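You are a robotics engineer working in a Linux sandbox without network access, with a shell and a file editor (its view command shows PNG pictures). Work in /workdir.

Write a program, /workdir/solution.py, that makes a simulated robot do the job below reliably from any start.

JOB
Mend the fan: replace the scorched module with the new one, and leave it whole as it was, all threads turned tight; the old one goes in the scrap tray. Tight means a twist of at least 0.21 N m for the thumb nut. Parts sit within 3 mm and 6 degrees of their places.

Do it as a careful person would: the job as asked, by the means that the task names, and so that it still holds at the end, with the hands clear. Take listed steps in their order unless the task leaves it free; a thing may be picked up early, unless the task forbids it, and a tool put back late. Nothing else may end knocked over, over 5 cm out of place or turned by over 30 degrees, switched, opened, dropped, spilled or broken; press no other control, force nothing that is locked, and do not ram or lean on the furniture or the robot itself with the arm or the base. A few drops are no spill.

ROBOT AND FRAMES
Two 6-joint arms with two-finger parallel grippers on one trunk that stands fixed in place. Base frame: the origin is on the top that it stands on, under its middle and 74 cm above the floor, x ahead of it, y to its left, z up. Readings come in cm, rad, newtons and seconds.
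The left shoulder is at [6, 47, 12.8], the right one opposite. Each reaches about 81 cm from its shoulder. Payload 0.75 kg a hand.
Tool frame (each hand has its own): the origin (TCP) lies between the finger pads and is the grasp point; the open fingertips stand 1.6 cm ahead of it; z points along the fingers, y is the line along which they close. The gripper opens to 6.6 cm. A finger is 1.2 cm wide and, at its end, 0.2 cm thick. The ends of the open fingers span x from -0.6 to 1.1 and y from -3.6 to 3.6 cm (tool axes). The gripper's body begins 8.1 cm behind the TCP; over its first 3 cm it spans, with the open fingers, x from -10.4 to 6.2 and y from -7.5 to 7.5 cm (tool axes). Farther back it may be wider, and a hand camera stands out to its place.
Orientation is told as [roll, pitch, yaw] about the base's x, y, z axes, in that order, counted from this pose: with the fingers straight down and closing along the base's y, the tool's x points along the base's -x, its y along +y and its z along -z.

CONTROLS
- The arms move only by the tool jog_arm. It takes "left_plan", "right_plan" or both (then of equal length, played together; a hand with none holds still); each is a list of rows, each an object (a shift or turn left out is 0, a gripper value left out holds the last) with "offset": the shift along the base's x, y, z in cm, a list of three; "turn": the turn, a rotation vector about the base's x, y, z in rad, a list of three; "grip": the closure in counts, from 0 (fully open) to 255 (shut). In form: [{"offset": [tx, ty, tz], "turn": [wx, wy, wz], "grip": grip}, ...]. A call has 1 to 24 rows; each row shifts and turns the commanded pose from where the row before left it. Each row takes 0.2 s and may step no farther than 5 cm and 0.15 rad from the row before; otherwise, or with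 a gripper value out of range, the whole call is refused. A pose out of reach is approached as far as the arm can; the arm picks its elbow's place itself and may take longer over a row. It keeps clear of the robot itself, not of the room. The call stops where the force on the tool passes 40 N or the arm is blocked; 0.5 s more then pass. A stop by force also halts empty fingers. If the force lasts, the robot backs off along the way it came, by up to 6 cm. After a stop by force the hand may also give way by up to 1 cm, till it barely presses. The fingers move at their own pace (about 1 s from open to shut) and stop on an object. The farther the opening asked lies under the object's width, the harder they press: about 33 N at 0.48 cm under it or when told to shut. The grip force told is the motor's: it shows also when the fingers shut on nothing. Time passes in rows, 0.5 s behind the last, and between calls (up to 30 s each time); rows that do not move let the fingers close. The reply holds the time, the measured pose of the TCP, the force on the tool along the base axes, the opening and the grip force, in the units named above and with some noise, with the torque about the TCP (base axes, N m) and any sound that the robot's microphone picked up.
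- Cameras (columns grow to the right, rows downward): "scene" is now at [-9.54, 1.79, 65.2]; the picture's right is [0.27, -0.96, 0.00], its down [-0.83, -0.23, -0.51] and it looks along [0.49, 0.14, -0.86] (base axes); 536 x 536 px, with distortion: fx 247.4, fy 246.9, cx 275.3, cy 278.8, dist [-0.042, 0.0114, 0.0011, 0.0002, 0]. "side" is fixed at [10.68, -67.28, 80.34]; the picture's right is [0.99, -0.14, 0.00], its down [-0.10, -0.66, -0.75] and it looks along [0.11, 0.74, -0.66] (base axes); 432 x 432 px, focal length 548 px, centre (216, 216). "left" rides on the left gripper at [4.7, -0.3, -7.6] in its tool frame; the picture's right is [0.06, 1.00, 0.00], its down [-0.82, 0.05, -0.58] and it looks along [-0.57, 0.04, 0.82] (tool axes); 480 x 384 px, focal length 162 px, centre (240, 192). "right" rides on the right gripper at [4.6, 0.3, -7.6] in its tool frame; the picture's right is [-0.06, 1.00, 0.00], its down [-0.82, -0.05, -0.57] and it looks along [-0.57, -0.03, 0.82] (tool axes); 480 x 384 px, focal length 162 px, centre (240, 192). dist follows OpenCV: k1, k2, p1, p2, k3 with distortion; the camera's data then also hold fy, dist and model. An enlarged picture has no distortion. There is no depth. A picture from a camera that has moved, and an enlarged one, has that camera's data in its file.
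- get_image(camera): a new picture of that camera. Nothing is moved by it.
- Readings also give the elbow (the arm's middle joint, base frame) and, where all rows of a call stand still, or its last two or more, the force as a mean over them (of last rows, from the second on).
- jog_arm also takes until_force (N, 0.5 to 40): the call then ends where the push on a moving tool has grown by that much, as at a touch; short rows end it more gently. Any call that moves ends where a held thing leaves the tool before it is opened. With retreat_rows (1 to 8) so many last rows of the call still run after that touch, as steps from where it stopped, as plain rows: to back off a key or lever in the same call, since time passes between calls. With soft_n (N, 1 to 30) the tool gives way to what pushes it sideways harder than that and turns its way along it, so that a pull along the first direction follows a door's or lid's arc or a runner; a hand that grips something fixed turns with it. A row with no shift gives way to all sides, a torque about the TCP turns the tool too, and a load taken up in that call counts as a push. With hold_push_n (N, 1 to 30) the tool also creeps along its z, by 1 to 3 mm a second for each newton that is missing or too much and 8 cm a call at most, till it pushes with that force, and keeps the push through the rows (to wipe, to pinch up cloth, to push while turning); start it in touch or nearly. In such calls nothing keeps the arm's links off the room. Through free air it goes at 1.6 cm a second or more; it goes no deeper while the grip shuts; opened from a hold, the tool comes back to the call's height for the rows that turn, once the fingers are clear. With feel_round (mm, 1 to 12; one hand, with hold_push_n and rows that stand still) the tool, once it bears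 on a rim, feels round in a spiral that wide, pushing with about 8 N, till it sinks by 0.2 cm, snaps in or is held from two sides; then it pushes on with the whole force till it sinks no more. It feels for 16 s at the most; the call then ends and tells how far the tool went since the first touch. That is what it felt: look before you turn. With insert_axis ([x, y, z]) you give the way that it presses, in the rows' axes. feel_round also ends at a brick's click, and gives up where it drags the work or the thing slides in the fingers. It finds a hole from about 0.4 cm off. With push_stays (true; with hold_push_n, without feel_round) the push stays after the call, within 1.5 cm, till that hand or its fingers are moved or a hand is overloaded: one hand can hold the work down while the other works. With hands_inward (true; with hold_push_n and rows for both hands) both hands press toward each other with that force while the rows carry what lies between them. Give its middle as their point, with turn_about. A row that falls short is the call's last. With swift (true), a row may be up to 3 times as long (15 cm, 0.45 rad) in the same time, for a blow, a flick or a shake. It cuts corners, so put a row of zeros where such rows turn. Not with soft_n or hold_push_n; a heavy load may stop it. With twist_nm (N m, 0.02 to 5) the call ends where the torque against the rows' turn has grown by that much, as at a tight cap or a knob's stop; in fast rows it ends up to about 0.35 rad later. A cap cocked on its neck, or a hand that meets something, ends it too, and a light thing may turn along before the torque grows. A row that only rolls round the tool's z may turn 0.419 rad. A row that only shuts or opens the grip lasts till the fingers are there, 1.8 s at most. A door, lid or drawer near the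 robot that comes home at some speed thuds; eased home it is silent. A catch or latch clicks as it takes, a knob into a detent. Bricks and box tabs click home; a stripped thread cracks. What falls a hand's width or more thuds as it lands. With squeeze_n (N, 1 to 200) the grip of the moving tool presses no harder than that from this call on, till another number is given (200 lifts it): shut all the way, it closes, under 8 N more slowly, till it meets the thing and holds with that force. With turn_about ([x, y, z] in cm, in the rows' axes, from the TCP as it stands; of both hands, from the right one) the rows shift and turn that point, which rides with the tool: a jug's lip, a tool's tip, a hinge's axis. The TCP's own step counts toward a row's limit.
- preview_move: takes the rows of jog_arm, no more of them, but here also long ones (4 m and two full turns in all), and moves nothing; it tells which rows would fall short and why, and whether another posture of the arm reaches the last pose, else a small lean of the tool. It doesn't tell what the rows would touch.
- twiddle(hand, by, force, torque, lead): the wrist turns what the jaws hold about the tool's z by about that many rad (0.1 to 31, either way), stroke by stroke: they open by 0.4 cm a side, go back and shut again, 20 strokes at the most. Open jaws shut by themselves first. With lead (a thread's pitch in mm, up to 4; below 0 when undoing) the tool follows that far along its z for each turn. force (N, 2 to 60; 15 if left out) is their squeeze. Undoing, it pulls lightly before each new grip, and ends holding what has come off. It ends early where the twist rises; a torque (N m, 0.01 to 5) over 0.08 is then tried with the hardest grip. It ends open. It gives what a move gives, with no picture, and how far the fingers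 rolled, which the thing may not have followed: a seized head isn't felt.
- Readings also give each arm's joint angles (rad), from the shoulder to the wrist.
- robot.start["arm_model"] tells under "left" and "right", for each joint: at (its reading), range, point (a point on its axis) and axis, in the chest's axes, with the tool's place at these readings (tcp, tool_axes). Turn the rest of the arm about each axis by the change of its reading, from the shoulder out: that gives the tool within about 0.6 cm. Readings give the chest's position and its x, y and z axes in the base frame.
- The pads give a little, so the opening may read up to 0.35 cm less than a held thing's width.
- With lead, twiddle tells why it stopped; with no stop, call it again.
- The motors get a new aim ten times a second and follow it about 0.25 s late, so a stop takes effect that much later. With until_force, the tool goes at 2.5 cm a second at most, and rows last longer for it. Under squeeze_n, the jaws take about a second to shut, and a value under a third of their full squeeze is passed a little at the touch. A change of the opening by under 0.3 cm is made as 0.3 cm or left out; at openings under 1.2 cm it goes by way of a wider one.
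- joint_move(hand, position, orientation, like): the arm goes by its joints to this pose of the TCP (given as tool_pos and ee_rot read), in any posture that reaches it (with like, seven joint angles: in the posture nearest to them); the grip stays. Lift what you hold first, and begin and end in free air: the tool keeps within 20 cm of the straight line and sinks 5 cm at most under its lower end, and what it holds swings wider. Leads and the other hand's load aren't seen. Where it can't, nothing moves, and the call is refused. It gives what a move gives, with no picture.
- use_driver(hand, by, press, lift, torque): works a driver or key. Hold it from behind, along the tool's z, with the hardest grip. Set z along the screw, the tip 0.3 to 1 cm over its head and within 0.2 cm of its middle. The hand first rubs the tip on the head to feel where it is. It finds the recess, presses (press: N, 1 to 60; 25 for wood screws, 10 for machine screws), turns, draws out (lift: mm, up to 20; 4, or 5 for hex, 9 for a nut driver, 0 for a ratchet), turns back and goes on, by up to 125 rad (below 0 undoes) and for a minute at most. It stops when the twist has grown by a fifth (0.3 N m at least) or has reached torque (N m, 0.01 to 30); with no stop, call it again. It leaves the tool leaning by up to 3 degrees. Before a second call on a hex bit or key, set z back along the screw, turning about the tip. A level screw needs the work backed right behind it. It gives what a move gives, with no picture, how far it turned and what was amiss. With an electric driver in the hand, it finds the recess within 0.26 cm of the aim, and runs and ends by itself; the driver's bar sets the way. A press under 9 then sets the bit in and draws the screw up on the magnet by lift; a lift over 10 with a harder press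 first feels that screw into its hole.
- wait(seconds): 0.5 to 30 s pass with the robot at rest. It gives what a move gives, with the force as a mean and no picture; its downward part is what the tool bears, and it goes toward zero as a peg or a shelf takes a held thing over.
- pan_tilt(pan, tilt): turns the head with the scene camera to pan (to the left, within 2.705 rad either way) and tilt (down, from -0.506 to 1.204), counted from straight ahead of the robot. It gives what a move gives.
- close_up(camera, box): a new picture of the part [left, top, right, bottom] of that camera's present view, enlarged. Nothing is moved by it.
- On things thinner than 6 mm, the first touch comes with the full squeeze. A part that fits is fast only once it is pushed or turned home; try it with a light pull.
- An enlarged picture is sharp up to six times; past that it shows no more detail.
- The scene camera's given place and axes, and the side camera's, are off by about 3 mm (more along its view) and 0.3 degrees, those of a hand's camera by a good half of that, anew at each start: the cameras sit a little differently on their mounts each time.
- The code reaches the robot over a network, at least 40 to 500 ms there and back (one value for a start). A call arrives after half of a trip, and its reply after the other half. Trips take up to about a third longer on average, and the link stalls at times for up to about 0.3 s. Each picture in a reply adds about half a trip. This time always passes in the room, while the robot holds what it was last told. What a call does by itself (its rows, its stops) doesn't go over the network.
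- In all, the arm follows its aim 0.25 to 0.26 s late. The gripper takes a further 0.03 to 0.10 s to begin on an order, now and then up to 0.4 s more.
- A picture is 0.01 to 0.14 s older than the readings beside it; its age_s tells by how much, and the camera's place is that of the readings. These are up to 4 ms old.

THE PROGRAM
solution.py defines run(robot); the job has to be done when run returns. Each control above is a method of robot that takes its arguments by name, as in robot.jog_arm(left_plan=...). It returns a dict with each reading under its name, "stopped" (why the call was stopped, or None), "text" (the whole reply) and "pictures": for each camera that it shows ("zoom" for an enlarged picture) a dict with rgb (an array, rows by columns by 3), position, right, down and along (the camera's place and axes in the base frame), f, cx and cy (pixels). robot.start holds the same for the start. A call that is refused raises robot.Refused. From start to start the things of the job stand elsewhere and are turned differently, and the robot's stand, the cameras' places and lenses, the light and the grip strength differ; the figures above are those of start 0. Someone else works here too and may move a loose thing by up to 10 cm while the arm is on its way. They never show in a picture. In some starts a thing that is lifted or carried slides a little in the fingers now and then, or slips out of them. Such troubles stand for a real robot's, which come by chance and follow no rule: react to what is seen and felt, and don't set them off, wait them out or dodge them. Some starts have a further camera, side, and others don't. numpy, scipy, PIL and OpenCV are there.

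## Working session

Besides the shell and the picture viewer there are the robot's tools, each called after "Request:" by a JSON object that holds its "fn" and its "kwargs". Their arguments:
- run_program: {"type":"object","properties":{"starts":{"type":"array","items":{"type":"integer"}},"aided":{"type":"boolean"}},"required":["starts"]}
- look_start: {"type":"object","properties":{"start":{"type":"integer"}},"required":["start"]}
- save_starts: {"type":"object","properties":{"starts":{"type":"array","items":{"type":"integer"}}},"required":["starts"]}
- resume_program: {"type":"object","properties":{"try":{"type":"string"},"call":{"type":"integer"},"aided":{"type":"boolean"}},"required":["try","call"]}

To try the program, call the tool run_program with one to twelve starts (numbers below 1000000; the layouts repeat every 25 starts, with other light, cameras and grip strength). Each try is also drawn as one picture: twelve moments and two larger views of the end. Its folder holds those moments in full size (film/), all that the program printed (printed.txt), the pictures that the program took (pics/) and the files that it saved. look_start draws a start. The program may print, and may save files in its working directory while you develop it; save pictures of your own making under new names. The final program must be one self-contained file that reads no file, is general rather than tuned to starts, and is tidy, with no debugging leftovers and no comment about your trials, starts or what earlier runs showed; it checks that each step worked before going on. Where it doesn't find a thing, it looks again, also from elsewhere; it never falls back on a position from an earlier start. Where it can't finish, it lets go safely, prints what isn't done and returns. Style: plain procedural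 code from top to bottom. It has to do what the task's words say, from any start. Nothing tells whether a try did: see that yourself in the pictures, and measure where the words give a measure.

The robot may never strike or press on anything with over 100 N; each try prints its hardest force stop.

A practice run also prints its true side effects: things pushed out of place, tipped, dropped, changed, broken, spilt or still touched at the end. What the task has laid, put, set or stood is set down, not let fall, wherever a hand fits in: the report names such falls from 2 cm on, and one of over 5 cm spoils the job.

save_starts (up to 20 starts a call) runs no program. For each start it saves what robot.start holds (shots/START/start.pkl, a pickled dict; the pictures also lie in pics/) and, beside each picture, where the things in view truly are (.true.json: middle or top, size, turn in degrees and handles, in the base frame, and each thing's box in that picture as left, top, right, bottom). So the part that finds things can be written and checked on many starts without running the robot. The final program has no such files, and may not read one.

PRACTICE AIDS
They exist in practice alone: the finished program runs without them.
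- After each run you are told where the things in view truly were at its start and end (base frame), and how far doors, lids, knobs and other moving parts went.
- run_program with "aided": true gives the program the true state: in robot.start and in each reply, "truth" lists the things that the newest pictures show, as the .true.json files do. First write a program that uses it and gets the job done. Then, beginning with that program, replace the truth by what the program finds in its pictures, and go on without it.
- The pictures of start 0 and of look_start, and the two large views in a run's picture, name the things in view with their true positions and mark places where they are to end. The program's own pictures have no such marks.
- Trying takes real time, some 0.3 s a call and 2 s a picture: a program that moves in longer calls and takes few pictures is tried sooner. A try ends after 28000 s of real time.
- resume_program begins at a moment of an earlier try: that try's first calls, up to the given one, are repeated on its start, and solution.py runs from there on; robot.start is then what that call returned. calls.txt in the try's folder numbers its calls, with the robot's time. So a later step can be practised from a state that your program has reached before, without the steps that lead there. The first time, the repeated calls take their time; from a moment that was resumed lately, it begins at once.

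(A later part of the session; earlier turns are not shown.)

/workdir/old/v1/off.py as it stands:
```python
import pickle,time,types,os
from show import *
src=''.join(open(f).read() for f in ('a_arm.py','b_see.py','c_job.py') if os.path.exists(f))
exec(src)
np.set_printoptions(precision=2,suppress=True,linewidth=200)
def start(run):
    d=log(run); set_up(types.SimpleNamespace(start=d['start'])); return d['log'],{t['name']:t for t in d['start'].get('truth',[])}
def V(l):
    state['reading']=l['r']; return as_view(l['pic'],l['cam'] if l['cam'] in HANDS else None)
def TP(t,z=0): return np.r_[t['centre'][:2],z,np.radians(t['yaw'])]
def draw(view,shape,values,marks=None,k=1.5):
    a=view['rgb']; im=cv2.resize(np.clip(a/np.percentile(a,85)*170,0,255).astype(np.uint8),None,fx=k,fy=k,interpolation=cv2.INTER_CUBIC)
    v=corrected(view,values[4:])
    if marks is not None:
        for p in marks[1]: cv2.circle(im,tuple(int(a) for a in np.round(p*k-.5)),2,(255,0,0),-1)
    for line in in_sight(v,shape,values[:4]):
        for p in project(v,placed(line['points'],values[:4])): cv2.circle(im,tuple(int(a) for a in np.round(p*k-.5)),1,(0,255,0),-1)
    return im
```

```bash
cd /workdir && cat b_see.py
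```

```text
# ---------------------------------------------------------------- shapes of the things

DARK, BRIGHT, WARM = ("grey", -1), ("grey", 1), ("warm", 1)
MODULE_SEAT, HEAD_SEAT, NUT_SEAT, NUT_ON_TIP, STUD_TOP = 6.2, 6.8, 11.25, 11.8, 12.2


def rectangle(half_x, half_y, corner=0.0):
    arcs = []
    for quarter, (sx, sy) in enumerate(((1, 1), (-1, 1), (-1, -1), (1, -1))):
        angles = (quarter + np.linspace(0, 1, 4 if corner else 1)) * np.pi / 2
        arcs.append(np.c_[sx * (half_x - corner) + corner * np.cos(angles), sy * (half_y - corner) + corner * np.sin(angles)])
    return np.vstack(arcs + [arcs[0][:1]])


def circle(radius, count):
    angles = np.linspace(0, 2 * np.pi, count + 1)
    return radius * np.c_[np.cos(angles), np.sin(angles)]


def outline(paths, height, shade, near=None, step=0.2, probe=(0.35, 0.35), exact=True):
    """Points along level paths that have the thing on their left. Sides that face the camera show at the height `near`."""
    points, normals = [], []
    for path in np.array(paths, float):
        for a, b in zip(path[:-1], path[1:]):
            length = np.linalg.norm(b - a)
            count = max(1, int(length / step))
            points += [[*(a + (b - a) * (k + 0.5) / count), height] for k in range(count)]
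            normals += [[(b - a)[1] / length, -(b - a)[0] / length, 0.0]] * count
    return {"points": np.array(points), "normals": np.array(normals), "drop": 0.0 if near is None else height - near,
            "shade": shade, "probe": probe, "exact": exact}


def block(half_x, half_y, low, high, y=0.0):
    return np.array([[-half_x, y - half_y, low], [half_x, y + half_y, high]])


def solid(outlines, blocks, folds):
    """A shape: what shows of it, what it hides, and in how many turns it looks the same."""
    return {"outlines": outlines, "blocks": blocks, "folds": folds}


def stack(*layers):
    """One shape out of (shape, height) pairs."""
    return solid([dict(line, points=line["points"] + z * UP) for shape, z in layers for line in shape["outlines"]],
                 [corners + z * UP for shape, z in layers for corners in shape["blocks"]],
                 min(shape["folds"] for shape, _ in layers))


FOOT = solid([outline([rectangle(6.2, 4.17, 1.3)], 0.6, DARK, step=0.3, probe=(0.3, 0.7))],
             [block(3.2, 0.9, 0.7, 5.2), block(3.0, 1.9, 5.0, 6.1), block(0.4, 0.4, MODULE_SEAT, STUD_TOP)], 2)
OLD_MODULE = solid([outline([rectangle(2.2, 2.2)], 0.6, WARM)], [block(2.15, 2.15, 0.0, 0.5)], 4)
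NEW_MODULE = solid([outline([rectangle(2.2, 2.2)], 0.6, BRIGHT)], OLD_MODULE["blocks"], 4)
HEAD = solid([outline([rectangle(2.7, 2.19)], 4.45, DARK, near=np.nan),
              outline([circle(0.5, 12) + [0.0, -5.4]], 2.5, WARM, probe=(0.4, 0.6), exact=False)],
             [block(2.65, 2.15, 0.6, 4.4), block(1.3, 1.1, 1.1, 3.7, y=-3.3), block(7.7, 0.5, 1.8, 3.2, y=-5.0)], 1)
NUT = solid([outline([circle(1.535, 36)], 1.58, WARM)], [block(1.2, 1.2, 0.0, 1.4)], 12)
REST_END = np.array([[1.4, 2.3], [1.4, 3.5], [-1.4, 3.5], [-1.4, 2.3]])
REST = solid([outline([REST_END, -REST_END], 1.4, WARM, exact=False)], [], 2)
TRAY = solid([outline([rectangle(6.5, 5.0, 1.0)], 2.2, BRIGHT, near=0.1, step=0.5, probe=(0.2, 0.45)),
              outline([rectangle(6.1, 4.6, 0.7)], 2.2, DARK, step=0.5, probe=(0.4, 0.2), exact=False)], [], 2)
FINGER_END = np.array([[-0.70, 3.70], [-0.79, 3.355], [0.28, 3.355], [0.95, 3.70]])
FINGERTIPS = solid([outline([path], -1.6, DARK, step=0.08, probe=(0.15, 0.15))
                    for path in (FINGER_END, FINGER_END[::-1] * [1, -1])], [], 1)


# ---------------------------------------------------------------- cameras

def from_tool(view, tcp, tool):
    """A hand's view as it is with the tool at this pose."""
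    eye, axes = state[view["hand"]]["mount"]
    return dict(view, tcp=tcp, tool=tool, eye=tcp + tool @ eye, axes=axes @ tool.T)


def tilted(view, tilt):
    return from_tool(view, view["tcp"], matrix([*tilt, 0.0]) @ view["tool"]) if view["hand"] else view


def as_view(picture, hand=None):
    rgb = picture["rgb"].astype(np.float32)
    view = {"hand": hand, "f": picture["f"], "centre": np.array([picture["cx"], picture["cy"]]),
            "eye": np.array(picture["position"], float), "axes": orthonormal([picture["right"], picture["down"], picture["along"]]),
            "rgb": rgb, "grey": np.log(rgb.mean(axis=2) + 8), "warm": 0.5 * np.log((rgb[..., 0] + 12) / (rgb[..., 2] + 12))}
    if not hand:
        return view
    eye, axes = state[hand]["told_mount"]
    tool = view["axes"].T @ axes
    view.update(opening=float(read(hand, "grip_width")), held=state[hand]["held"])
    return from_tool(view, view["eye"] - tool @ eye, true_axes(hand, tool))


def project(view, points):
    rays = (points - view["eye"]) @ view["axes"].T
    return view["centre"] + view["f"] * rays[..., :2] / np.maximum(rays[..., 2:], 0.1)


def placed(points, place):
    return points @ spin(place[3]).T + place[:3]


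def box_around(view, points, size):
    """The part of a picture of this size that shows the points."""
    pixels = project(view, points)
    low, high = pixels.min(axis=0), pixels.max(axis=0)
    half = size / 2 * np.clip(((high - low) / size).max(), 1 / 6, 1)
    middle = np.clip((low + high) / 2, half, size - half)
    return np.r_[middle - half, middle + half].tolist()


def hand_view(hand, shape, place, margin, in_hand=False):
    """An enlarged picture of a shape at a place: on the table, or in the frame of the hand held fingers down."""
    position, axes = tool_pose(hand)
    pose = (np.zeros(3), FINGERS_DOWN) if in_hand else (position, true_axes(hand, axes))
    points = np.vstack([line["points"] + margin * line["normals"] for line in shape["outlines"]])
    lens = state[hand]["lens"]
    box = box_around(from_tool(dict(lens, hand=hand), *pose), placed(points, place), 2 * lens["centre"])
    view = as_view(call("close_up", camera=hand, box=box)["pictures"]["zoom"], hand)
    return from_tool(dict(view, held=None), *pose) if in_hand else view


def table_view(middle, reach):
    """A picture of the table from the head, with any large sheet of paper blanked out: its drawings look like the parts."""
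    call("pan_tilt", pan=float(np.arctan2(middle[1], max(middle[0], 0) + 10)), tilt=1.15)
    whole = as_view(call("get_image", camera="scene")["pictures"]["scene"])
    points = np.c_[middle[:2] + circle(reach, 8), np.zeros(9)]
    box = box_around(whole, points, np.array(whole["rgb"].shape[1::-1]))
    view = as_view(call("close_up", camera="scene", box=box)["pictures"]["zoom"])
    pale = (view["grey"] > np.median(view["grey"]) + 0.3) & (np.abs(view["warm"] - np.median(view["warm"])) < 0.15)
    blank = np.zeros(pale.shape, np.uint8)
    for contour in cv2.findContours(pale.astype(np.uint8), cv2.RETR_EXTERNAL, cv2.CHAIN_APPROX_SIMPLE)[0]:
        if cv2.contourArea(contour) > 170 * (view["f"] / view["eye"][2]) ** 2:
            cv2.fillPoly(blank, [cv2.convexHull(contour)], 1)
    return dict(view, **{channel: np.where(blank, np.float32(np.nan), view[channel]) for channel in ("grey", "warm")})


# ---------------------------------------------------------------- finding shapes in pictures

def sample(image, pixels):
    at = (pixels - 0.5).astype(np.float32)
    return cv2.remap(image, at[..., 0], at[..., 1], cv2.INTER_LINEAR, borderMode=cv2.BORDER_CONSTANT, borderValue=np.nan)


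def crosses(eye, points, blocks, beyond):
    """Which rays from the eye pass through a block before they have gone `beyond` times the way to their point."""
    way = points - eye + 1e-9
    hit = np.zeros(len(points), bool)
    for low, high in blocks:
        a, b = (low - eye) / way, (high - eye) / way
        enter, leave = np.minimum(a, b).max(axis=1), np.maximum(a, b).min(axis=1)
        hit |= (leave > np.maximum(enter, 0)) & (enter < beyond)
    return hit


def behind_hand(view, points):
    """Which points the fingers, or the part between them, hide."""
    eye, points = ((p - view["tcp"]) @ view["tool"] @ FINGERS_DOWN for p in (view["eye"], points))
    gap = view["opening"] / 2 - 0.25
    fingers = [block(half_x, 3.0, low, high, y=side * (gap + 3.0))
               for side in (-1, 1) for half_x, low, high in ((0.9, -1.9, 0.0), (1.7, 0.0, 2.5), (2.6, 2.5, 7.0))]
    hidden = crosses(eye, points, fingers, 1.1)
    if view["held"]:
        hold = view["held"]["hold"]
        eye, points = ((p - hold[:3]) @ spin(hold[3]) for p in (eye, points))
        hidden |= crosses(eye, points, [corners + [[-0.2], [0.2]] for corners in view["held"]["shape"]["blocks"]], 1.0)
    return hidden


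def in_sight(view, shape, place):
    """The outlines of a shape at a place, cut down to the points that the view can show."""
    eye = spin(-place[3]) @ (view["eye"] - place[:3])
    seen = []
    for line in shape["outlines"]:
        points, normals = line["points"].copy(), line["normals"]
        points[((eye - points) * normals).sum(axis=1) > 0.0, 2] -= line["drop"]
        keep = np.isfinite(points[:, 2])
        points, normals = points[keep], normals[keep]
        beside = points + 0.2 * normals
        pixels = project(view, placed(points, place))
        keep = ((pixels > 5) & (pixels < np.array(view["rgb"].shape[1::-1]) - 5)).all(axis=1)
        if line["exact"]:
            keep &= ~crosses(eye, beside, shape["blocks"], 50 if line["shade"] is DARK else 0.99)
        if view["hand"]:
            keep &= ~behind_hand(view, placed(beside, place))
        if keep.sum() > 3:
            seen.append(dict(line, points=points[keep], normals=normals[keep]))
    return seen


def flatten(view, image, middle, height, cells, pitch):
    """A picture redrawn on a level plane, as a square of 2 cells + 1 on a side with x along its rows."""
    steps = np.arange(-cells, cells + 1) * pitch
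    x, y = np.meshgrid(middle[0] + steps, middle[1] + steps)
    size = view["f"] * pitch / np.linalg.norm(np.r_[middle[:2], height] - view["eye"])
    return sample(cv2.GaussianBlur(image, (0, 0), max(0.6 * size, 0.5)), project(view, np.dstack([x, y, np.full(x.shape, height)])))


def contrast_maps(view, lines, middle, yaws, cells, pitch):
    """For every outline, yaw and shift on the table: how well the picture shows the contrast expected across it."""
    margin = int((max(np.hypot(*line["points"][:, :2].T).max() for line in lines) + 1) / pitch) + 2
    side, planes = 2 * cells + 1, {}
    maps = np.zeros((len(lines), len(yaws), side, side), np.float32)
    for n, line in enumerate(lines):
        channel, sign = line["shade"]
        every = max(1, len(line["points"]) // 40)
        points, normals = line["points"][::every], line["normals"][::every]
        for z in set(points[:, 2]):
            planes[z] = flatten(view, view[channel], middle, middle[2] + z, cells + margin, pitch) * np.float32(4 * sign)
        for k, yaw in enumerate(yaws):
            inner, outer = (np.round((points + d * normals) @ spin(yaw).T / pitch).astype(int) + margin
                            for d in (-line["probe"][0], line["probe"][1]))
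            for z, a, b in zip(points[:, 2], inner, outer):
                step = planes[z][a[1]:a[1] + side, a[0]:a[0] + side] - planes[z][b[1]:b[1] + side, b[0]:b[0] + side]
                maps[n, k] += np.fmax(np.minimum(step, 1), -0.3) / len(points)
            maps[n, k] = cv2.GaussianBlur(maps[n, k], (3, 3), 0.15 / pitch)
    return maps


def candidates(view, shape, middle, reach):
    """The three likeliest places of a shape within a wide reach, at any yaw."""
    pitch = 0.3
    cells, yaws = int(reach / pitch), np.arange(0, 2 * np.pi / shape["folds"], 0.12)
    total = contrast_maps(view, shape["outlines"], middle, yaws, cells, pitch).sum(axis=0)
    for _ in range(3):
        k, row, column = np.unravel_index(total.argmax(), total.shape)
        yield np.array([middle[0] + (column - cells) * pitch, middle[1] + (row - cells) * pitch, middle[2], yaws[k]])
        total[:, max(row - 12, 0):row + 13, max(column - 12, 0):column + 13] = -np.inf


def match(view, shape, place, reach, turn, slack):
    """A shape's outlines near a place, each with its own best place within a slack of the others, and their mean score."""
    lines = in_sight(view, shape, place)
    if not lines:
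        return [], [place], 0.0
    pitch = 0.125
    cells, spare = int((reach + slack) / pitch), int(slack / pitch)
    yaws = place[3] + np.arange(-int(turn / 0.05), int(turn / 0.05) + 1) * 0.05
    maps = contrast_maps(view, lines, place, yaws, cells, pitch)
    total = maximum_filter(maps, (1, 1, 2 * spare + 1, 2 * spare + 1)).sum(axis=0) + 0.1 * maps.sum(axis=0)
    k, row, column = np.unravel_index(total.argmax(), total.shape)
    top, left = max(row - spare, 0), max(column - spare, 0)
    windows, places = maps[:, k, top:row + spare + 1, left:column + spare + 1], []
    for window in windows:
        r, c = np.unravel_index(window.argmax(), window.shape)
        places.append(np.array([place[0] + (left + c - cells) * pitch, place[1] + (top + r - cells) * pitch, place[2], yaws[k]]))
    return lines, places, windows.max(axis=(1, 2)).mean()


def edges_near(view, line, place, reach):
    """The sharp edges across an outline's points: the whole outline is shifted onto the best first, then each point."""
    pixels = project(view, placed(line["points"], place))
    outward, along = ((project(view, placed(line["points"] + 0.01 * way, place)) - pixels) / 0.01
                      for way in (line["normals"], np.cross(UP, line["normals"])))
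    along /= np.linalg.norm(along, axis=1)[:, None]
    across = along[:, ::-1] * [1, -1]
    across *= np.sign((across * outward).sum(axis=1))[:, None]
    scale = (across * outward).sum(axis=1)
    half = int(2 * (1.8 * reach * scale.max() + 8))
    steps = np.arange(-half, half + 1) / 2
    channel, sign = line["shade"]
    image = (view["rgb"] @ np.float32([1, 0, -1] if channel == "warm" else [1 / 3] * 3)) * -sign
    profile = np.mean([sample(image, pixels[:, None] + t * along[:, None] + steps[:, None] * across[:, None])
                       for t in range(-4, 5)], axis=0)
    rise = np.nan_to_num(np.gradient(profile, axis=1)) * 2
    rise = gaussian_filter1d(rise, 1.5, axis=1) - 0.9 * gaussian_filter1d(rise, 6.0, axis=1)
    shifts = np.array([(x, y) for x in np.linspace(-1, 1, 25) for y in np.linspace(-1, 1, 25)])
    moved = scale[:, None] * (line["normals"][:, :2] @ shifts.T) * reach
    strength = maximum_filter(np.sqrt(rise.clip(0, 9)), (1, 1 + 2 * int(reach * scale.mean() / 6)))
    votes = np.take_along_axis(strength, np.round(2 * moved).astype(int) + half, axis=1).sum(axis=0)
    apart = steps - moved[:, np.argmax(votes * (1 - 0.05 * (shifts ** 2).sum(axis=1))), None]
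    apart /= np.maximum(reach * scale / 4, 2.0)[:, None]
    peaks = (rise > np.roll(rise, 1, axis=1)) & (rise >= np.roll(rise, -1, axis=1)) & (np.abs(apart) <= 1)
    best = np.argmax(rise * peaks * np.exp(-0.5 * apart ** 2), axis=1).clip(1, len(steps) - 2)
    before, at, after = (rise[np.arange(len(best)), best + d] for d in (-1, 0, 1))
    offset = steps[best] + 0.25 * (before - after) / np.minimum(before - 2 * at + after, -1e-6)
    good = peaks[np.arange(len(best)), best] & (at > 0.4)
    return line["points"][good], (pixels + offset[:, None] * across)[good], (across / scale[:, None])[good]


def solve(view, marks, values, prior, doubt, loose):
    """The place (x, y, z, yaw) and the tilt of the tool that bring marked points onto their edges, and what each misses by."""
    points, pixels, across = marks

    def misses(v):
        return ((project(tilted(view, v[4:]), placed(points, v)) - pixels) * across).sum(axis=1)

    weights = 1.0
    for _ in range(3):
        values = least_squares(lambda v: np.r_[weights * misses(v) / 0.05, (v - prior) / doubt], values, method="lm", max_nfev=100).x
        weights = 1 / np.sqrt(1 + (misses(values) / loose) ** 2)
    return values, misses(values)


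def fit(view, shape, prior, doubt, reach, turn, slack):
    """Fit a shape to a view. Returns its place with the tool's tilt, its contrast score and the share of its edges found."""
    values = prior
    for wide in (reach, slack):
        seen = tilted(view, values[4:])
        lines, places, score = match(seen, shape, values[:4], wide, turn, slack)
        if not lines:
            return prior, 0.0, 0.0
        points = np.vstack([line["points"] for line in lines] * 2)
        pixels = np.vstack([project(seen, placed(line["points"], at)) for line, at in zip(lines, places)] * 2)
        size = np.linalg.norm(placed(points, places[0]) - seen["eye"], axis=1)[:, None] / view["f"] / 3
        marks = points, pixels, size * np.repeat(np.eye(2), len(points) // 2, axis=0)
        values, _ = solve(view, marks, np.r_[np.mean(places, axis=0), values[4:]], prior, doubt, 0.1)
    for near in (0.9, 0.4, 0.2, 0.1):
        seen = tilted(view, values[4:])
        lines = [line for line in in_sight(seen, shape, values) if line["exact"]]
        if not lines:
            return prior, 0.0, 0.0
        marks = [np.vstack(part) for part in zip(*(edges_near(seen, line, values, near) for line in lines))]
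        values, misses = solve(view, marks, values, prior, doubt, max(near / 8, 0.02))
    return values, score, (np.abs(misses) < 0.04).sum() / sum(len(line["points"]) for line in lines)
```

```bash
cd /workdir && cat c_job.py
```

```text
# ---------------------------------------------------------------- moving about

TRAVEL_HEIGHT, REST_HEIGHT = 18.5, 31.0
ROLL_LIMIT = 2.9


def from_shoulder(hand, point):
    """The distance and the direction of a point from a shoulder, seen from above."""
    way = point[..., :2] - state[hand]["points"][0, :2]
    return np.linalg.norm(way, axis=-1), np.arctan2(way[..., 1], way[..., 0])


def nearest_hand(point):
    return min(HANDS, key=lambda hand: from_shoulder(hand, point)[0])


def highest(hand, position, axes):
    """The position, lowered as far as needed for the arm to reach it with some ease."""
    beyond = spin(from_shoulder(hand, position)[1])[:, 0] * 0.5
    for sink in np.arange(0.0, position[2], 0.5):
        if inverse(hand, position + beyond + (0.8 - sink) * UP, axes) is not None:
            return position - sink * UP
    raise GiveUp(f"the {hand} arm cannot reach {np.round(position, 1)}")


def pose_for(hand, place, hold, rise=0.0):
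    """The pose to ask for so that what lies at `hold` in the hand comes to `rise` over a place."""
    turn = spin(place[3] - hold[3])
    position = place[:3] + rise * UP - turn @ hold[:3]
    wanted = axes = turn @ matrix([*hold[4:], 0.0]) @ FINGERS_DOWN
    for _ in range(3):
        q = inverse(hand, highest(hand, position, axes), axes)
        axes = matrix(-wrist_axes(hand, q) @ state[hand]["wrist_error"]) @ wanted
    return position, axes


def travel(hand, position, axes, within=0.06):
    """Go to a pose; unless it is close by, the way leads over everything on the table."""
    here, here_axes = tool_pose(hand)
    if np.hypot(*(position - here)[:2]) > 1.2 or np.linalg.norm(rotvec(axes @ here_axes.T)) > 0.3:
        height = max(TRAVEL_HEIGHT, here[2], position[2])
        if height > here[2] + 0.5:
            move(hand, highest(hand, np.r_[here[:2], height], here_axes), here_axes)
        move(hand, highest(hand, np.r_[position[:2], height], axes), axes)
    settle(hand, highest(hand, position, axes), axes, within)


def clear_off(hand):
    """Raise a hand and take it to its side, out of the head's view."""
    position, axes = tool_pose(hand)
    rest = np.r_[state[hand]["points"][0, :2] * [1.0, 0.92] + [24.0, 0.0], REST_HEIGHT]
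    if np.linalg.norm(position - rest) < 9.0:
        return
    position = np.r_[position[:2], max(position[2], REST_HEIGHT)]
    if inverse(hand, position + 2 * UP, axes) is None:
        travel(hand, np.r_[position[:2], max(TRAVEL_HEIGHT, read(hand, "tool_pos")[2])], axes, 1.0)
        position, axes, _ = forward(hand, joints(hand) - [0.0, 0.22, 0.0, 0.0, 0.0, 0.0])
    move(hand, position, axes)
    move(hand, rest + max(position[2] - REST_HEIGHT, 0.0) * UP, FINGERS_DOWN)


def ease(hand, offset):
    """Take back a part of the command that the arm, being blocked, has not followed."""
    lean = state[hand]["lean"]
    play(hand, [{"offset": offset.tolist()}])
    state[hand]["lean"] = lean


def slide(hand, position, axes, step):
    """Go straight up or down to a pose in small steps, until something is in the way. Returns the height still missing."""
    missed = []
    for _ in range(60):
        z = read(hand, "tool_pos")[2]
        way = np.clip(position[2] - z, -step, step)
        if abs(way) < 0.1 or len(missed) == 2:
            break
        move(hand, np.r_[position[:2], z + way], axes)
        short = z + way - read(hand, "tool_pos")[2]
        missed = missed + [short] if short / way > 0.6 else []
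    if missed:
        ease(hand, -sum(missed) * UP)
    return abs(position[2] - read(hand, "tool_pos")[2])


def set_grip(hand, opening):
    play(hand, [{"grip": int(255 * (1 - min(opening / FULL_OPENING, 1)))}])
    return float(read(hand, "grip_width"))


def roll(hand, angle, step, **options):
    """Turn the tool about its own axis, counter-clockwise as seen from above."""
    count = int(np.ceil(abs(angle) / step))
    return play(hand, [{"turn": (state[hand]["aim"][1][:, 2] * -angle / count).tolist()}] * count, **options)


# ---------------------------------------------------------------- finding things

WORK_AREAS = np.array([[18.0, 17.0, 0.0], [22.0, -15.0, 0.0], [35.0, 30.0, 0.0], [5.0, 30.0, 0.0]])


def new_site(name, shape, score, place=None):
    """A thing on the table: its look, the contrast score that it has to reach, and its place (x, y, z, yaw)."""
    return {"name": name, "shape": shape, "score": score, "place": place}


def find(site):
    """Look for a thing with the head's camera: around its last place, then all over the table."""
    for hand in HANDS:
        clear_off(hand)
    shape, last = site["shape"], site["place"]
    areas = [(middle, 30.0) for middle in WORK_AREAS]
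    for middle, reach in areas if last is None else [(np.r_[last[:2], 0.0], 13.0)] + areas:
        view = table_view(middle, max(reach, 24.0) + 4.0)
        _, places, score = max((match(view, shape, place, 0.6, 0.1, 0.0) for place in candidates(view, shape, middle, reach)),
                               key=lambda found: found[2])
        if score > site["score"]:
            site["place"] = places[0]
            if last is not None:
                site["place"][3] = last[3] + wrap(places[0][3] - last[3], 2 * np.pi / shape["folds"])
            return
    raise GiveUp(f"the {site['name']} is not to be seen")


def observe(hand, site, reach, lean=0.002):
    """Measure a thing with a hand's camera. Returns its place and the tilt of the tool, or None if it is not there."""
    view = hand_view(hand, site["shape"], site["place"], reach + 1.2)
    values, score, share = fit(view, site["shape"], np.r_[site["place"], 0.0, 0.0], np.array([5.0, 5.0, 0.5, 0.3, lean, lean]),
                               reach, 0.1 + 0.06 * reach, 0.4 + 7 * lean)
    return values if score > min(site["score"], 0.5) and share > 0.4 else None


def easiest_hold(hand, site, holds):
    """Of several ways to stand over a site, the one that keeps the wrist in its range and its bulky side off the stud and the post."""
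    def cost(hold):
        yaw = site["place"][3] - hold[3]
        twist = abs(wrap(yaw - from_shoulder(hand, site["place"])[1]))
        bulk = site["place"][:2] + 4.0 * spin(yaw)[:2, 0]
        tall = [np.zeros(2)] + ([] if site is state["fan"] else [state["fan"]["place"][:2]])
        return 100 * (twist > ROLL_LIMIT) + twist + sum(max(0.0, 9.5 - np.linalg.norm(bulk - point)) for point in tall)

    return min(holds, key=cost)


def line_up(hand, site, holds, rises, lean=0.002):
    """Come down over a site, correcting by the hand's camera at each of the heights; it is sought anew if it has gone."""
    level = 0
    for _ in range(14):
        hold = easiest_hold(hand, site, holds)
        travel(hand, *pose_for(hand, site["place"], hold, rises[level]), 0.06 if level == len(rises) - 1 else 0.15)
        values = observe(hand, site, 1.0 if level else 3.0, lean)
        shift = np.inf if values is None else np.hypot(*(values[:2] - site["place"][:2]))
        if values is not None:
            site["place"] = values[:4]
        elif level == 0:
            find(site)
        if shift > 0.7:
            level = 0
        elif level < len(rises) - 1:
            level += 1
        else:
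            return hold, values
    raise GiveUp(f"the hand does not come into line with the {site['name']}")


def free_spot(hand, body):
    """A place on the bare table for a part, given as discs (x, y, radius), turned so that its -y faces the shoulder."""
    for other in HANDS:
        clear_off(other)
    fan, pitch, cells = state["fan"]["place"], 0.5, 80
    middle = np.r_[fan[:2] + state[hand]["points"][0, :2], 0.0] / 2
    view = table_view(middle, cells * pitch)
    grey, warm = (flatten(view, view[channel], middle, 0.0, cells, pitch) for channel in ("grey", "warm"))
    bare = (np.hypot(*np.gradient(grey)) + np.hypot(*np.gradient(warm)) < 0.06) & (np.abs(grey - np.nanmedian(grey)) < 0.6) \
        & (np.abs(warm - np.nanmedian(warm)) < 0.1)
    room, headroom = (distance_transform_edt(np.pad(mask, 1))[1:-1, 1:-1] * pitch for mask in (bare, np.isfinite(grey)))
    spots = middle[:2] + np.dstack(np.meshgrid(*[np.arange(-cells, cells + 1) * pitch] * 2))
    reach, direction = from_shoulder(hand, spots)
    to_fan = np.linalg.norm(spots - fan[:2], axis=2)
    margins = [headroom - 9, reach - 21, 50 - reach, to_fan - 14, np.linalg.norm(spots, axis=2) - 16]
    for x, y, radius in body:
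        shift = (x + 1j * y) * np.exp(1j * (direction - np.pi / 2)) / pitch
        rows, columns = np.indices(room.shape)
        margins.append(map_coordinates(room, [rows + shift.imag, columns + shift.real], order=1) - radius)
    margin = np.min(margins, axis=0)
    best = np.unravel_index(np.argmax(np.minimum(margin, 2.5) - 0.03 * to_fan), margin.shape)
    if margin[best] < 0:
        raise GiveUp("there is no room on the table to put a part down")
    return np.r_[spots[best], 0.0, direction[best] - np.pi / 2]


# ---------------------------------------------------------------- calibration

def empty_hold(height, turn):
    """Where a thing lies in the hand when the grasp point is at a height over it and the hand is turned against it."""
    return np.array([0.0, 0.0, -height, -turn, 0.0, 0.0])


def calibrate(hand, fan):
    """Find how the camera sits on the hand, from the fingertips, and how the hand leans, from the upright fan."""
    arm, height = state[hand], TRAVEL_HEIGHT
    for turn in (0.0, 0.7, -0.7, 1.4, -1.4, 2.1):
        place = np.r_[fan["place"][:3], from_shoulder(hand, fan["place"])[1]]
        travel(hand, *pose_for(hand, place, empty_hold(height + 1.5, turn)), 0.5)
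        view = dict(hand_view(hand, FINGERTIPS, np.zeros(4), 0.9, in_hand=True), hand=None)
        values, _, share = fit(view, FINGERTIPS, np.zeros(6), np.array([0.3, 0.3, 0.3, 0.01, 1.0, 1.0]), 0.7, 0.0, 0.13)
        if share > 0.85:
            arm["mount"] = (arm["mount"][0] - FINGERS_DOWN @ values[:3], arm["mount"][1])
            break
    _, values = line_up(hand, fan, [empty_hold(height + 1.5, turn) for turn in (0.0, np.pi)], [0.0], lean=0.1)
    arm["wrist_error"] += np.linalg.solve(wrist_axes(hand, joints(hand)), [*values[4:], 0.0])
    for _ in range(3):
        rolls, readings = [], []
        for turn in (0.0, np.pi / 2, np.pi):
            hold, values = line_up(hand, fan, [empty_hold(height - 1.5, turn + aside) for aside in (0.0, -0.5, 0.5)], [0.0], lean=0.02)
            rolls.append([1.0, np.exp(1j * (values[3] - hold[3]))])
            readings.append([complex(*values[:2]), complex(*values[4:])])
        (steady, turning), rest = np.linalg.lstsq(rolls, readings, rcond=None)[:2]
        if rest[0] < 0.15 ** 2 and rest[1] < 0.012 ** 2 and abs(turning[0]) < 0.3:
            break
    else:
        raise GiveUp("the views of the fan do not agree")
    arm["wrist_error"] += np.linalg.solve(wrist_axes(hand, joints(hand)), [steady[1].real, steady[1].imag, 0.0])
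    turn = FINGERS_DOWN @ matrix([turning[1].real, turning[1].imag, 0.0]) @ FINGERS_DOWN
    arm["mount"] = (turn @ arm["mount"][0] - FINGERS_DOWN @ [turning[0].real, turning[0].imag, 0.0], arm["mount"][1] @ turn.T)
    fan["place"][:2] = steady[0].real, steady[0].imag


# ---------------------------------------------------------------- handling parts

def new_part(name, shape, width, grasp_height, turns, body):
    """A loose part: its width between the fingers, the height and the turns at which it is gripped, the room that it needs."""
    return {"name": name, "shape": shape, "width": width, "grasp_height": grasp_height, "turns": turns, "body": body}


def check_hold(hand):
    """Measure where the held part lies in the hand."""
    part = state[hand]["held"]
    view = hand_view(hand, part["shape"], part["hold"], 1.0, in_hand=True)
    values, score, share = fit(view, part["shape"], part["hold"], np.array([0.5, 0.1, 0.5, 0.03, 0.003, 0.05]), 0.8, 0.0, 0.13)
    if share > 0.4:
        part["hold"] = values
    return share > 0.4


def take(hand, part, site, seat, lift):
    """Grip a part that lies at the height `seat` over its site, and raise it straight up."""
    for _ in range(3):
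        set_grip(hand, part["width"] + 1.8)
        holds = [empty_hold(seat + part["grasp_height"], turn) for turn in part["turns"]]
        hold, _ = line_up(hand, site, holds, [7.0, 2.6, 0.0])
        position, axes = pose_for(hand, site["place"], hold)
        settle(hand, position, axes)
        if abs(set_grip(hand, 0.0) - part["width"]) < 0.4:
            part["hold"] = hold + [0.0, 0.0, seat, 0.0, 0.0, 0.0]
            state[hand]["held"] = part
            slide(hand, position + lift * UP, axes, 0.5)
            return
    raise GiveUp(f"the {part['name']} cannot be gripped")


def let_go(hand):
    part, state[hand]["held"] = state[hand]["held"], None
    set_grip(hand, part["width"] + 1.6)


def set_down(hand, place):
    """Lower the held part at a place until it rests there, and let go. Returns where it lies."""
    part = state[hand]["held"]
    travel(hand, *pose_for(hand, place, part["hold"], 3.0), 0.2)
    check_hold(hand)
    position, axes = pose_for(hand, place, part["hold"])
    slide(hand, position + 0.9 * UP, axes, 0.6)
    short = slide(hand, position - 1.2 * UP, axes, 0.25)
    let_go(hand)
    slide(hand, read(hand, "tool_pos") + 3.0 * UP, axes, 1.0)
    return place + [0.0, 0.0, short - 1.2, 0.0]


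def put_on_stud(hand, fan, seat, turns):
    """Lower the held part over the stud's tip, trying all round if it does not go on, and let go of it on its seat."""
    part = state[hand]["held"]
    rings = [(0.0, 1), (0.17, 6), (0.34, 11)]
    for aside in np.vstack([circle(radius, count)[:-1] for radius, count in rings]):
        if not aside.any():
            line_up(hand, fan, [part["hold"] - [0, 0, STUD_TOP, turn, 0, 0] for turn in turns], [2.0])
        check_hold(hand)
        holds = [part["hold"] - [0, 0, STUD_TOP, turn, 0, 0] for turn in turns]
        hold, _ = line_up(hand, fan, holds, [2.0, 0.5] if False else [0.5])
        tip, axes = pose_for(hand, fan["place"] + [*aside, 0.0, 0.0], hold)
        settle(hand, tip + 0.5 * UP, axes, 0.04)
        depth = STUD_TOP - seat
        if slide(hand, tip - min(depth, 0.8) * UP, axes, 0.2) < min(depth, 0.8) / 2:
            slide(hand, tip - max(depth - 0.6, 0.0) * UP, axes, 0.4) if depth > 1 else None
            if slide(hand, tip - (depth + 0.5) * UP, axes, 0.2) < 0.8:
                let_go(hand)
                return
        slide(hand, tip + 0.5 * UP, axes, 0.4)
    raise GiveUp(f"the {part['name']} does not go onto the stud")


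# ---------------------------------------------------------------- the thumb nut

FLAT = np.pi / 6
STROKE = 10 * FLAT
RISE_PER_STROKE = 0.1 * STROKE / (2 * np.pi)


def fan_with(*layers):
    return stack((FOOT, 0.0), *layers)


def grip_nut(hand, fan, nut, height, twist, flats):
    """Shut the fingers on the nut's flats, with the wrist twisted about so far; `flats` is their turn against the fan."""
    fan["shape"] = fan_with((HEAD, HEAD_SEAT), (NUT, height))
    set_grip(hand, nut["width"] + 1.3)
    for _ in range(3):
        turn = from_shoulder(hand, fan["place"])[1] + twist - fan["place"][3]
        turn -= wrap(turn - flats, FLAT)
        hold = empty_hold(height + nut["grasp_height"], turn)
        position, axes = pose_for(hand, fan["place"], hold)
        near = np.linalg.norm(position - read(hand, "tool_pos")) < 1.0
        if near:
            roll(hand, inverse(hand, position, axes)[5] - joints(hand)[5] + 1e-6, 0.41)
        line_up(hand, fan, [hold], [0.0] if near else [2.6, 0.0])
        settle(hand, *pose_for(hand, fan["place"], hold), 0.04)
        if abs(set_grip(hand, 0.0) - nut["width"]) < 0.4:
            return
        set_grip(hand, FULL_OPENING)
    raise GiveUp("the thumb nut cannot be gripped")


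def turn_pressed(hand, angle, step, depth, **options):
    """Turn the gripped nut while pressing the fan onto the table. Returns whether the turn was stopped."""
    position, axes = tool_pose(hand)
    move(hand, position - depth * UP, axes)
    stopped = roll(hand, angle, step, **options)["stopped"]
    if not stopped:
        ease(hand, (read(hand, "tool_pos")[2] - position[2] + depth) * UP)
    return bool(stopped)


def unscrew(hand, fan, nut):
    """Undo the nut until a light pull takes it off without raising the fan."""
    for stroke in range(16):
        height = min(NUT_SEAT + stroke * RISE_PER_STROKE, NUT_ON_TIP)
        grip_nut(hand, fan, nut, height, -STROKE / 2, 0.0)
        if stroke == 0:
            turn_pressed(hand, 2 * FLAT, 0.08, 0.5)
        roll(hand, STROKE - 2 * FLAT * (stroke == 0), 0.41)
        if height < NUT_ON_TIP:
            continue
        position, axes = tool_pose(hand)
        nut["hold"] = empty_hold(nut["grasp_height"], 0.0)
        state[hand]["held"] = nut
        slide(hand, position + 0.8 * UP, axes, 0.3)
        fan["shape"] = fan_with((HEAD, HEAD_SEAT))
        values = observe(hand, fan, 1.0)
        if values is not None and values[2] < fan["place"][2] + 0.35:
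            return
        slide(hand, position, axes, 0.3)
        let_go(hand)
    raise GiveUp("the thumb nut does not come off")


def screw_down(hand, fan, nut):
    """Run the nut down until it bears, then tighten it with a measured twist."""
    height, flats = NUT_ON_TIP, wrap(-nut["hold"][3] * 0, FLAT)
    for _ in range(16):
        grip_nut(hand, fan, nut, height, STROKE / 2, flats)
        before = joints(hand)[5]
        bears = turn_pressed(hand, -STROKE, 0.11, 0.3, twist_nm=0.1)
        turned = joints(hand)[5] - before
        height, flats = max(height + RISE_PER_STROKE * turned / STROKE, NUT_SEAT), flats + turned
        if bears:
            grip_nut(hand, fan, nut, height, 0.3, flats)
            before = joints(hand)[5]
            tight = turn_pressed(hand, -0.6, 0.025, 0.6, twist_nm=0.28)
            flats += joints(hand)[5] - before
            if tight:
                set_grip(hand, nut["width"] + 2.0)
                return
    raise GiveUp("the thumb nut does not get tight")


# ---------------------------------------------------------------- the job

def mend():
    nut = new_part("thumb nut", NUT, 2.95, 2.1, np.arange(12) * FLAT, [(0.0, 0.0, 4.5)])
    head = new_part("fan head", HEAD, 5.35, 4.0, [np.pi / 2], [(0.0, 0.0, 5.5)] + [(x, -5.0, 2.8) for x in (-6.5, -3, 0, 3, 6.5)])
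    old = new_part("scorched module", OLD_MODULE, 4.35, 1.25, [0.0, np.pi], [(0.0, 0.0, 5.0)])
    new = new_part("new module", NEW_MODULE, 4.35, 1.25, [np.pi / 2, -np.pi / 2], [(0.0, 0.0, 5.0)])
    fan = state["fan"] = new_site("fan", fan_with((HEAD, HEAD_SEAT), (NUT, NUT_SEAT)), 0.62)
    rest = new_site("new module", stack((NEW_MODULE, 1.4), (REST, 0.0)), 0.65)
    tray = new_site("scrap tray", TRAY, 0.37)
    for site in (fan, rest, tray):
        find(site)
    hand = nearest_hand(fan["place"] + 0.1 * tray["place"])
    calibrate(hand, fan)

    unscrew(hand, fan, nut)
    nut_site = new_site("thumb nut", NUT, 0.6, set_down(hand, free_spot(hand, nut["body"])))

    take(hand, head, fan, HEAD_SEAT, STUD_TOP - HEAD_SEAT + 0.8)
    fan["shape"] = fan_with((OLD_MODULE, MODULE_SEAT))
    head_site = new_site("fan head", HEAD, 0.6, set_down(hand, free_spot(hand, head["body"])))

    take(hand, old, fan, MODULE_SEAT, STUD_TOP - MODULE_SEAT + 0.8)
    fan["shape"] = fan_with()
    check_hold(hand)
    hold, _ = line_up(hand, tray, [old["hold"] - [0, 0, 0, turn, 0, 0] for turn in (np.pi / 2, -np.pi / 2)], [12.0])
    set_down(hand, tray["place"] + [0.0, 0.0, 0.7, old["hold"][3] - hold[3]])

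    take(hand, new, rest, 1.4, 1.5)
    put_on_stud(hand, fan, MODULE_SEAT, np.array([0.0, np.pi]) + new["hold"][3])
    fan["shape"] = fan_with((NEW_MODULE, MODULE_SEAT))

    take(hand, head, head_site, 0.0, 1.5)
    put_on_stud(hand, fan, HEAD_SEAT, [0.0])
    fan["shape"] = fan_with((HEAD, HEAD_SEAT))

    take(hand, nut, nut_site, 0.0, 1.5)
    put_on_stud(hand, fan, NUT_ON_TIP, [nut["hold"][3], np.pi + nut["hold"][3]])
    screw_down(hand, fan, nut)


def run(robot):
    set_up(robot)
    try:
        mend()
    except GiveUp as reason:
        print(f"Not done: {reason}")
    for hand in HANDS:
        clear_off(hand)
```

```bash
cd /workdir && cat dbg.py off.py mk.sh; ls runs/016_start0; ls runs/016_start0/pics | head -20; head -30 runs/016_start0/calls.txt | cut -c1-160
```

```text
import pickle, time, os, traceback
np.set_printoptions(precision=2, suppress=True, linewidth=200)
TRUTH, FITS, D = {}, [], dict(n=0, depth=0)
OUT = open('trace.txt', 'w')
def say(*a):
    print(f"{D['n']:4d} {state['reading']['t']:6.1f}", ' ' * D['depth'], *a, file=OUT, flush=True)
def tru(*names):
    return ' '.join(f"{n.split()[-1] if 'module' not in n else n[:3]}={TRUTH[n].get('centre')}/{TRUTH[n].get('yaw')}" for n in names if n in TRUTH)
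ALL = ('stove fan foot', 'stove fan head', 'thumb nut', 'new module', 'scorched module')
_call = call
def call(name, **arguments):
    D['n'] += 1
    reply = _call(name, **arguments)
    for t in reply.get('truth') or []: TRUTH[t['name']] = t
    extra = [l for l in reply.get('text', '').split('\n') if not l.startswith(('left_', 'right_', 'chest', 'head pan', 't:'))]
    if reply.get('stopped'): say('STOP', name, reply['stopped'], '|', extra, read('left', 'contact_force'), read('left', 'wrist_torque'))
    elif name == 'jog_arm' and 'sound' in reply.get('text', ''): say('SOUND', extra)
    return reply
_fit = fit
def fit(view, shape, prior, doubt, *a):
    values, score, share = _fit(view, shape, prior, doubt, *a)
    d = values - prior
    say(f"fit#{len(FITS)} {len(shape['outlines'])} at", values[:3], f"d(mm) {d[:3]*10} dyaw {np.degrees(d[3]):.1f} tilt {np.degrees(values[4:])} sc {score:.2f} sh {share:.2f}")
    v = {k: x for k, x in view.items() if k not in ('rgb', 'grey', 'warm')}
    if v.get('held'): v['held'] = dict(v['held'])
    FITS.append(dict(n=D['n'], view=v, shape=shape, prior=prior.copy(), doubt=doubt, args=a, values=values.copy(), score=score, share=share,
                     mount={h: state[h]['mount'] for h in HANDS}, truth=dict(TRUTH)))
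    return values, score, share
def _wrap(name, show=None, enter=True):
    f = globals()[name]
    def g(*a, **k):
        if enter: say('>', name, *[x['name'] for x in a if isinstance(x, dict) and 'name' in x])
        D['depth'] += 1
        try: r = f(*a, **k)
        finally: D['depth'] -= 1
        if show: say('<', name, show(r, *a))
        return r
    globals()[name] = g
def _pose(h): return f"tcp {read(h,'tool_pos')} F {read(h,'contact_force')} Tz {read(h,'wrist_torque')[2]}"
_wrap('find', lambda r, s: s['place'])
_wrap('free_spot', lambda r, *a: r, False)
_wrap('calibrate', lambda r, h, f: f"wrist {np.degrees(state[h]['wrist_error'])} mount {10*(state[h]['mount'][0]-state[h]['told_mount'][0])} {np.degrees(rotvec(state[h]['mount'][1].T@state[h]['told_mount'][1]))}")
_wrap('slide', lambda r, h, p, *a: f"left {r:.2f} side {10*(read(h,'tool_pos')-p)[:2]} " + _pose(h), False)
_wrap('set_grip', lambda r, h, o: f"{o:.1f} -> {r}", False)
_wrap('turn_pressed', lambda r, h, *a: f"{r} q6 {joints(h)[5]:.2f} " + _pose(h), False)
_wrap('grip_nut', lambda r, h, *a: _pose(h) + ' ' + tru('stove fan foot', 'thumb nut'), False)
_wrap('check_hold', None)
for _n in ('take', 'set_down', 'put_on_stud', 'unscrew', 'screw_down'): _wrap(_n, lambda r, *a: tru(*ALL))
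_run = run
def run(robot):
    try: _run(robot)
    except Exception: traceback.print_exc(); say(traceback.format_exc())
    say('END', tru(*ALL))
    pickle.dump(FITS, open('fits.pkl', 'wb'))
import pickle,time,types,os,glob
from show import *
exec(''.join(open(f).read() for f in ('a_arm.py','b_see.py','c_job.py')))
np.set_printoptions(precision=2,suppress=True,linewidth=200)
_F={}
def fits(run):
    if run not in _F: _F[run]=pickle.load(open(f'runs/{run}/fits.pkl','rb'))
    return _F[run]
def load(run,i):
    f=fits(run)[i]
    rgb=np.array(Image.open(glob.glob(f'runs/{run}/pics/{f["n"]:03d}_*.png')[0]).convert('RGB'))
    for h in HANDS: state[h]={'mount':f['mount'][h]}
    v=as_view(dict(rgb=rgb,f=1,cx=0,cy=0,position=[0,0,0],right=[1,0,0],down=[0,1,0],along=[0,0,1])); v.update(f['view'])
    for line in f['shape']['outlines']: line['shade']={s:s for s in (DARK,BRIGHT,WARM)}[line['shade']]
    return v,f
def refit(v,f,shape=None): return fit(v,shape or f['shape'],f['prior'],f['doubt'],*f['args'])
def draw(view,shape,values,k=1):
    a=view['rgb']; im=cv2.resize((np.clip(a/np.percentile(a,92),0,1)**.75*235).astype(np.uint8),None,fx=k,fy=k,interpolation=cv2.INTER_CUBIC)
    v=tilted(view,values[4:])
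    for line in in_sight(v,shape,values):
        if line['exact']:
            for p in edges_near(v,line,values,.1)[1]: cv2.circle(im,tuple(int(a) for a in np.round(p*k-.5)),2,(255,0,0),-1)
        for p in project(v,placed(line['points'],values)): cv2.circle(im,tuple(int(a) for a in np.round(p*k-.5)),1,(0,255,0),-1)
    return im
def show(items,n=4,again=False,scale=1):
    ims=[];lab=[]
    for run,i in items:
        v,f=load(run,i); x,sc,sh=refit(v,f) if again else (f['values'],f['score'],f['share'])
        ims.append(draw(v,f['shape'],x)); lab.append(f'{run} #{i} sc {sc:.2f} sh {sh:.2f}')
    sheet(ims,n,labels=lab,scale=scale)
if __name__=='__main__':
    import sys
    items=[]
    for a in sys.argv[1:]:
        if '_' in a: run=a.replace('_','_start')
        else: items.append((run,int(a)))
    show(items,min(4,len(items)),scale=.9)
cat a_arm.py b_see.py c_job.py dbg.py > solution.py
calls.txt
film
film.png
fits.pkl
pics
printed.txt
solution.py
trace.txt
000_left.json
000_left.png
000_right.json
000_right.png
000_scene.json
000_scene.png
000_side.json
000_side.png
002_scene.json
002_scene.png
003_zoom.json
003_zoom.png
005_scene.json
005_scene.png
006_zoom.json
006_zoom.png
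008_scene.json
008_scene.png
009_zoom.json
009_zoom.png
1 1.3 s pan_tilt
2 1.4 s get_image
3 1.6 s close_up
4 3.2 s pan_tilt
5 3.3 s get_image
6 3.5 s close_up
7 4.9 s pan_tilt
8 5.0 s get_image
9 5.2 s close_up
10 7.7 s jog_arm
11 9.3 s jog_arm
12 10.1 s jog_arm
13 10.2 s close_up
14 12.8 s jog_arm
15 13.6 s jog_arm
16 14.5 s jog_arm
17 14.6 s close_up
18 16.6 s jog_arm
19 17.6 s jog_arm
20 18.4 s jog_arm
21 19.3 s jog_arm
22 20.1 s jog_arm
23 20.9 s jog_arm
24 21.7 s jog_arm
25 21.8 s close_up
26 22.9 s jog_arm
27 24.7 s jog_arm
28 25.5 s jog_arm
29 26.4 s jog_arm
30 27.2 s jog_arm
```

```bash
cd /workdir && grep -c -E "close_up|get_image" runs/016_start0/calls.txt; ls runs/016_start0/pics/*.png | wc -l; ls runs/016_start0/pics/*.png | sed 's/.*\///' | tr '\n' ' ' | cut -c1-900; echo; grep -E "close_up|get_image" runs/016_start0/calls.txt | awk '{printf "%s ", $1}' | cut -c1-500
```

```text
126
130
000_left.png 000_right.png 000_scene.png 000_side.png 002_scene.png 003_zoom.png 005_scene.png 006_zoom.png 008_scene.png 009_zoom.png 014_zoom.png 018_zoom.png 028_zoom.png 037_zoom.png 048_zoom.png 057_zoom.png 061_zoom.png 081_zoom.png 101_zoom.png 117_zoom.png 126_zoom.png 142_zoom.png 162_zoom.png 179_zoom.png 185_scene.png 186_zoom.png 194_zoom.png 200_scene.png 201_zoom.png 209_zoom.png 223_zoom.png 228_scene.png 229_zoom.png 233_zoom.png 257_zoom.png 260_zoom.png 265_zoom.png 284_scene.png 285_zoom.png 289_zoom.png 312_zoom.png 315_zoom.png 320_zoom.png 338_zoom.png 348_zoom.png 355_zoom.png 357_zoom.png 380_zoom.png 382_zoom.png 389_zoom.png 403_zoom.png 407_scene.png 408_zoom.png 416_zoom.png 420_scene.png 421_zoom.png 428_zoom.png 432_scene.png 433_zoom.png 441_zoom.png 445_scene.png 446_zoom.png 454_zoom.png 458_scene.png 459_zoom.png 467_zoom.png 471_scene.png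 472_zoom.png 4

2 3 5 6 8 9 13 17 25 33 42 49 53 70 87 100 108 122 139 155 160 161 168 173 174 181 194 199 200 204 226 229 234 252 253 257 279 282 287 304 313 320 322 344 346 353 366 370 371 379 383 384 391 395 396 404 408 409 417 421 422 430 434 435 443 447 448 456 460 461 468 472 473 479 483 484 490 494 495 503 507 508 515 516 523 527 528 536 540 541 547 551 552 560 564 565 573 577 578 582 586 587 595 599 600 608 612 613 621 625 626 632 636 637 643 647 648 656 660 661 668 672 673 681 685 686 
```

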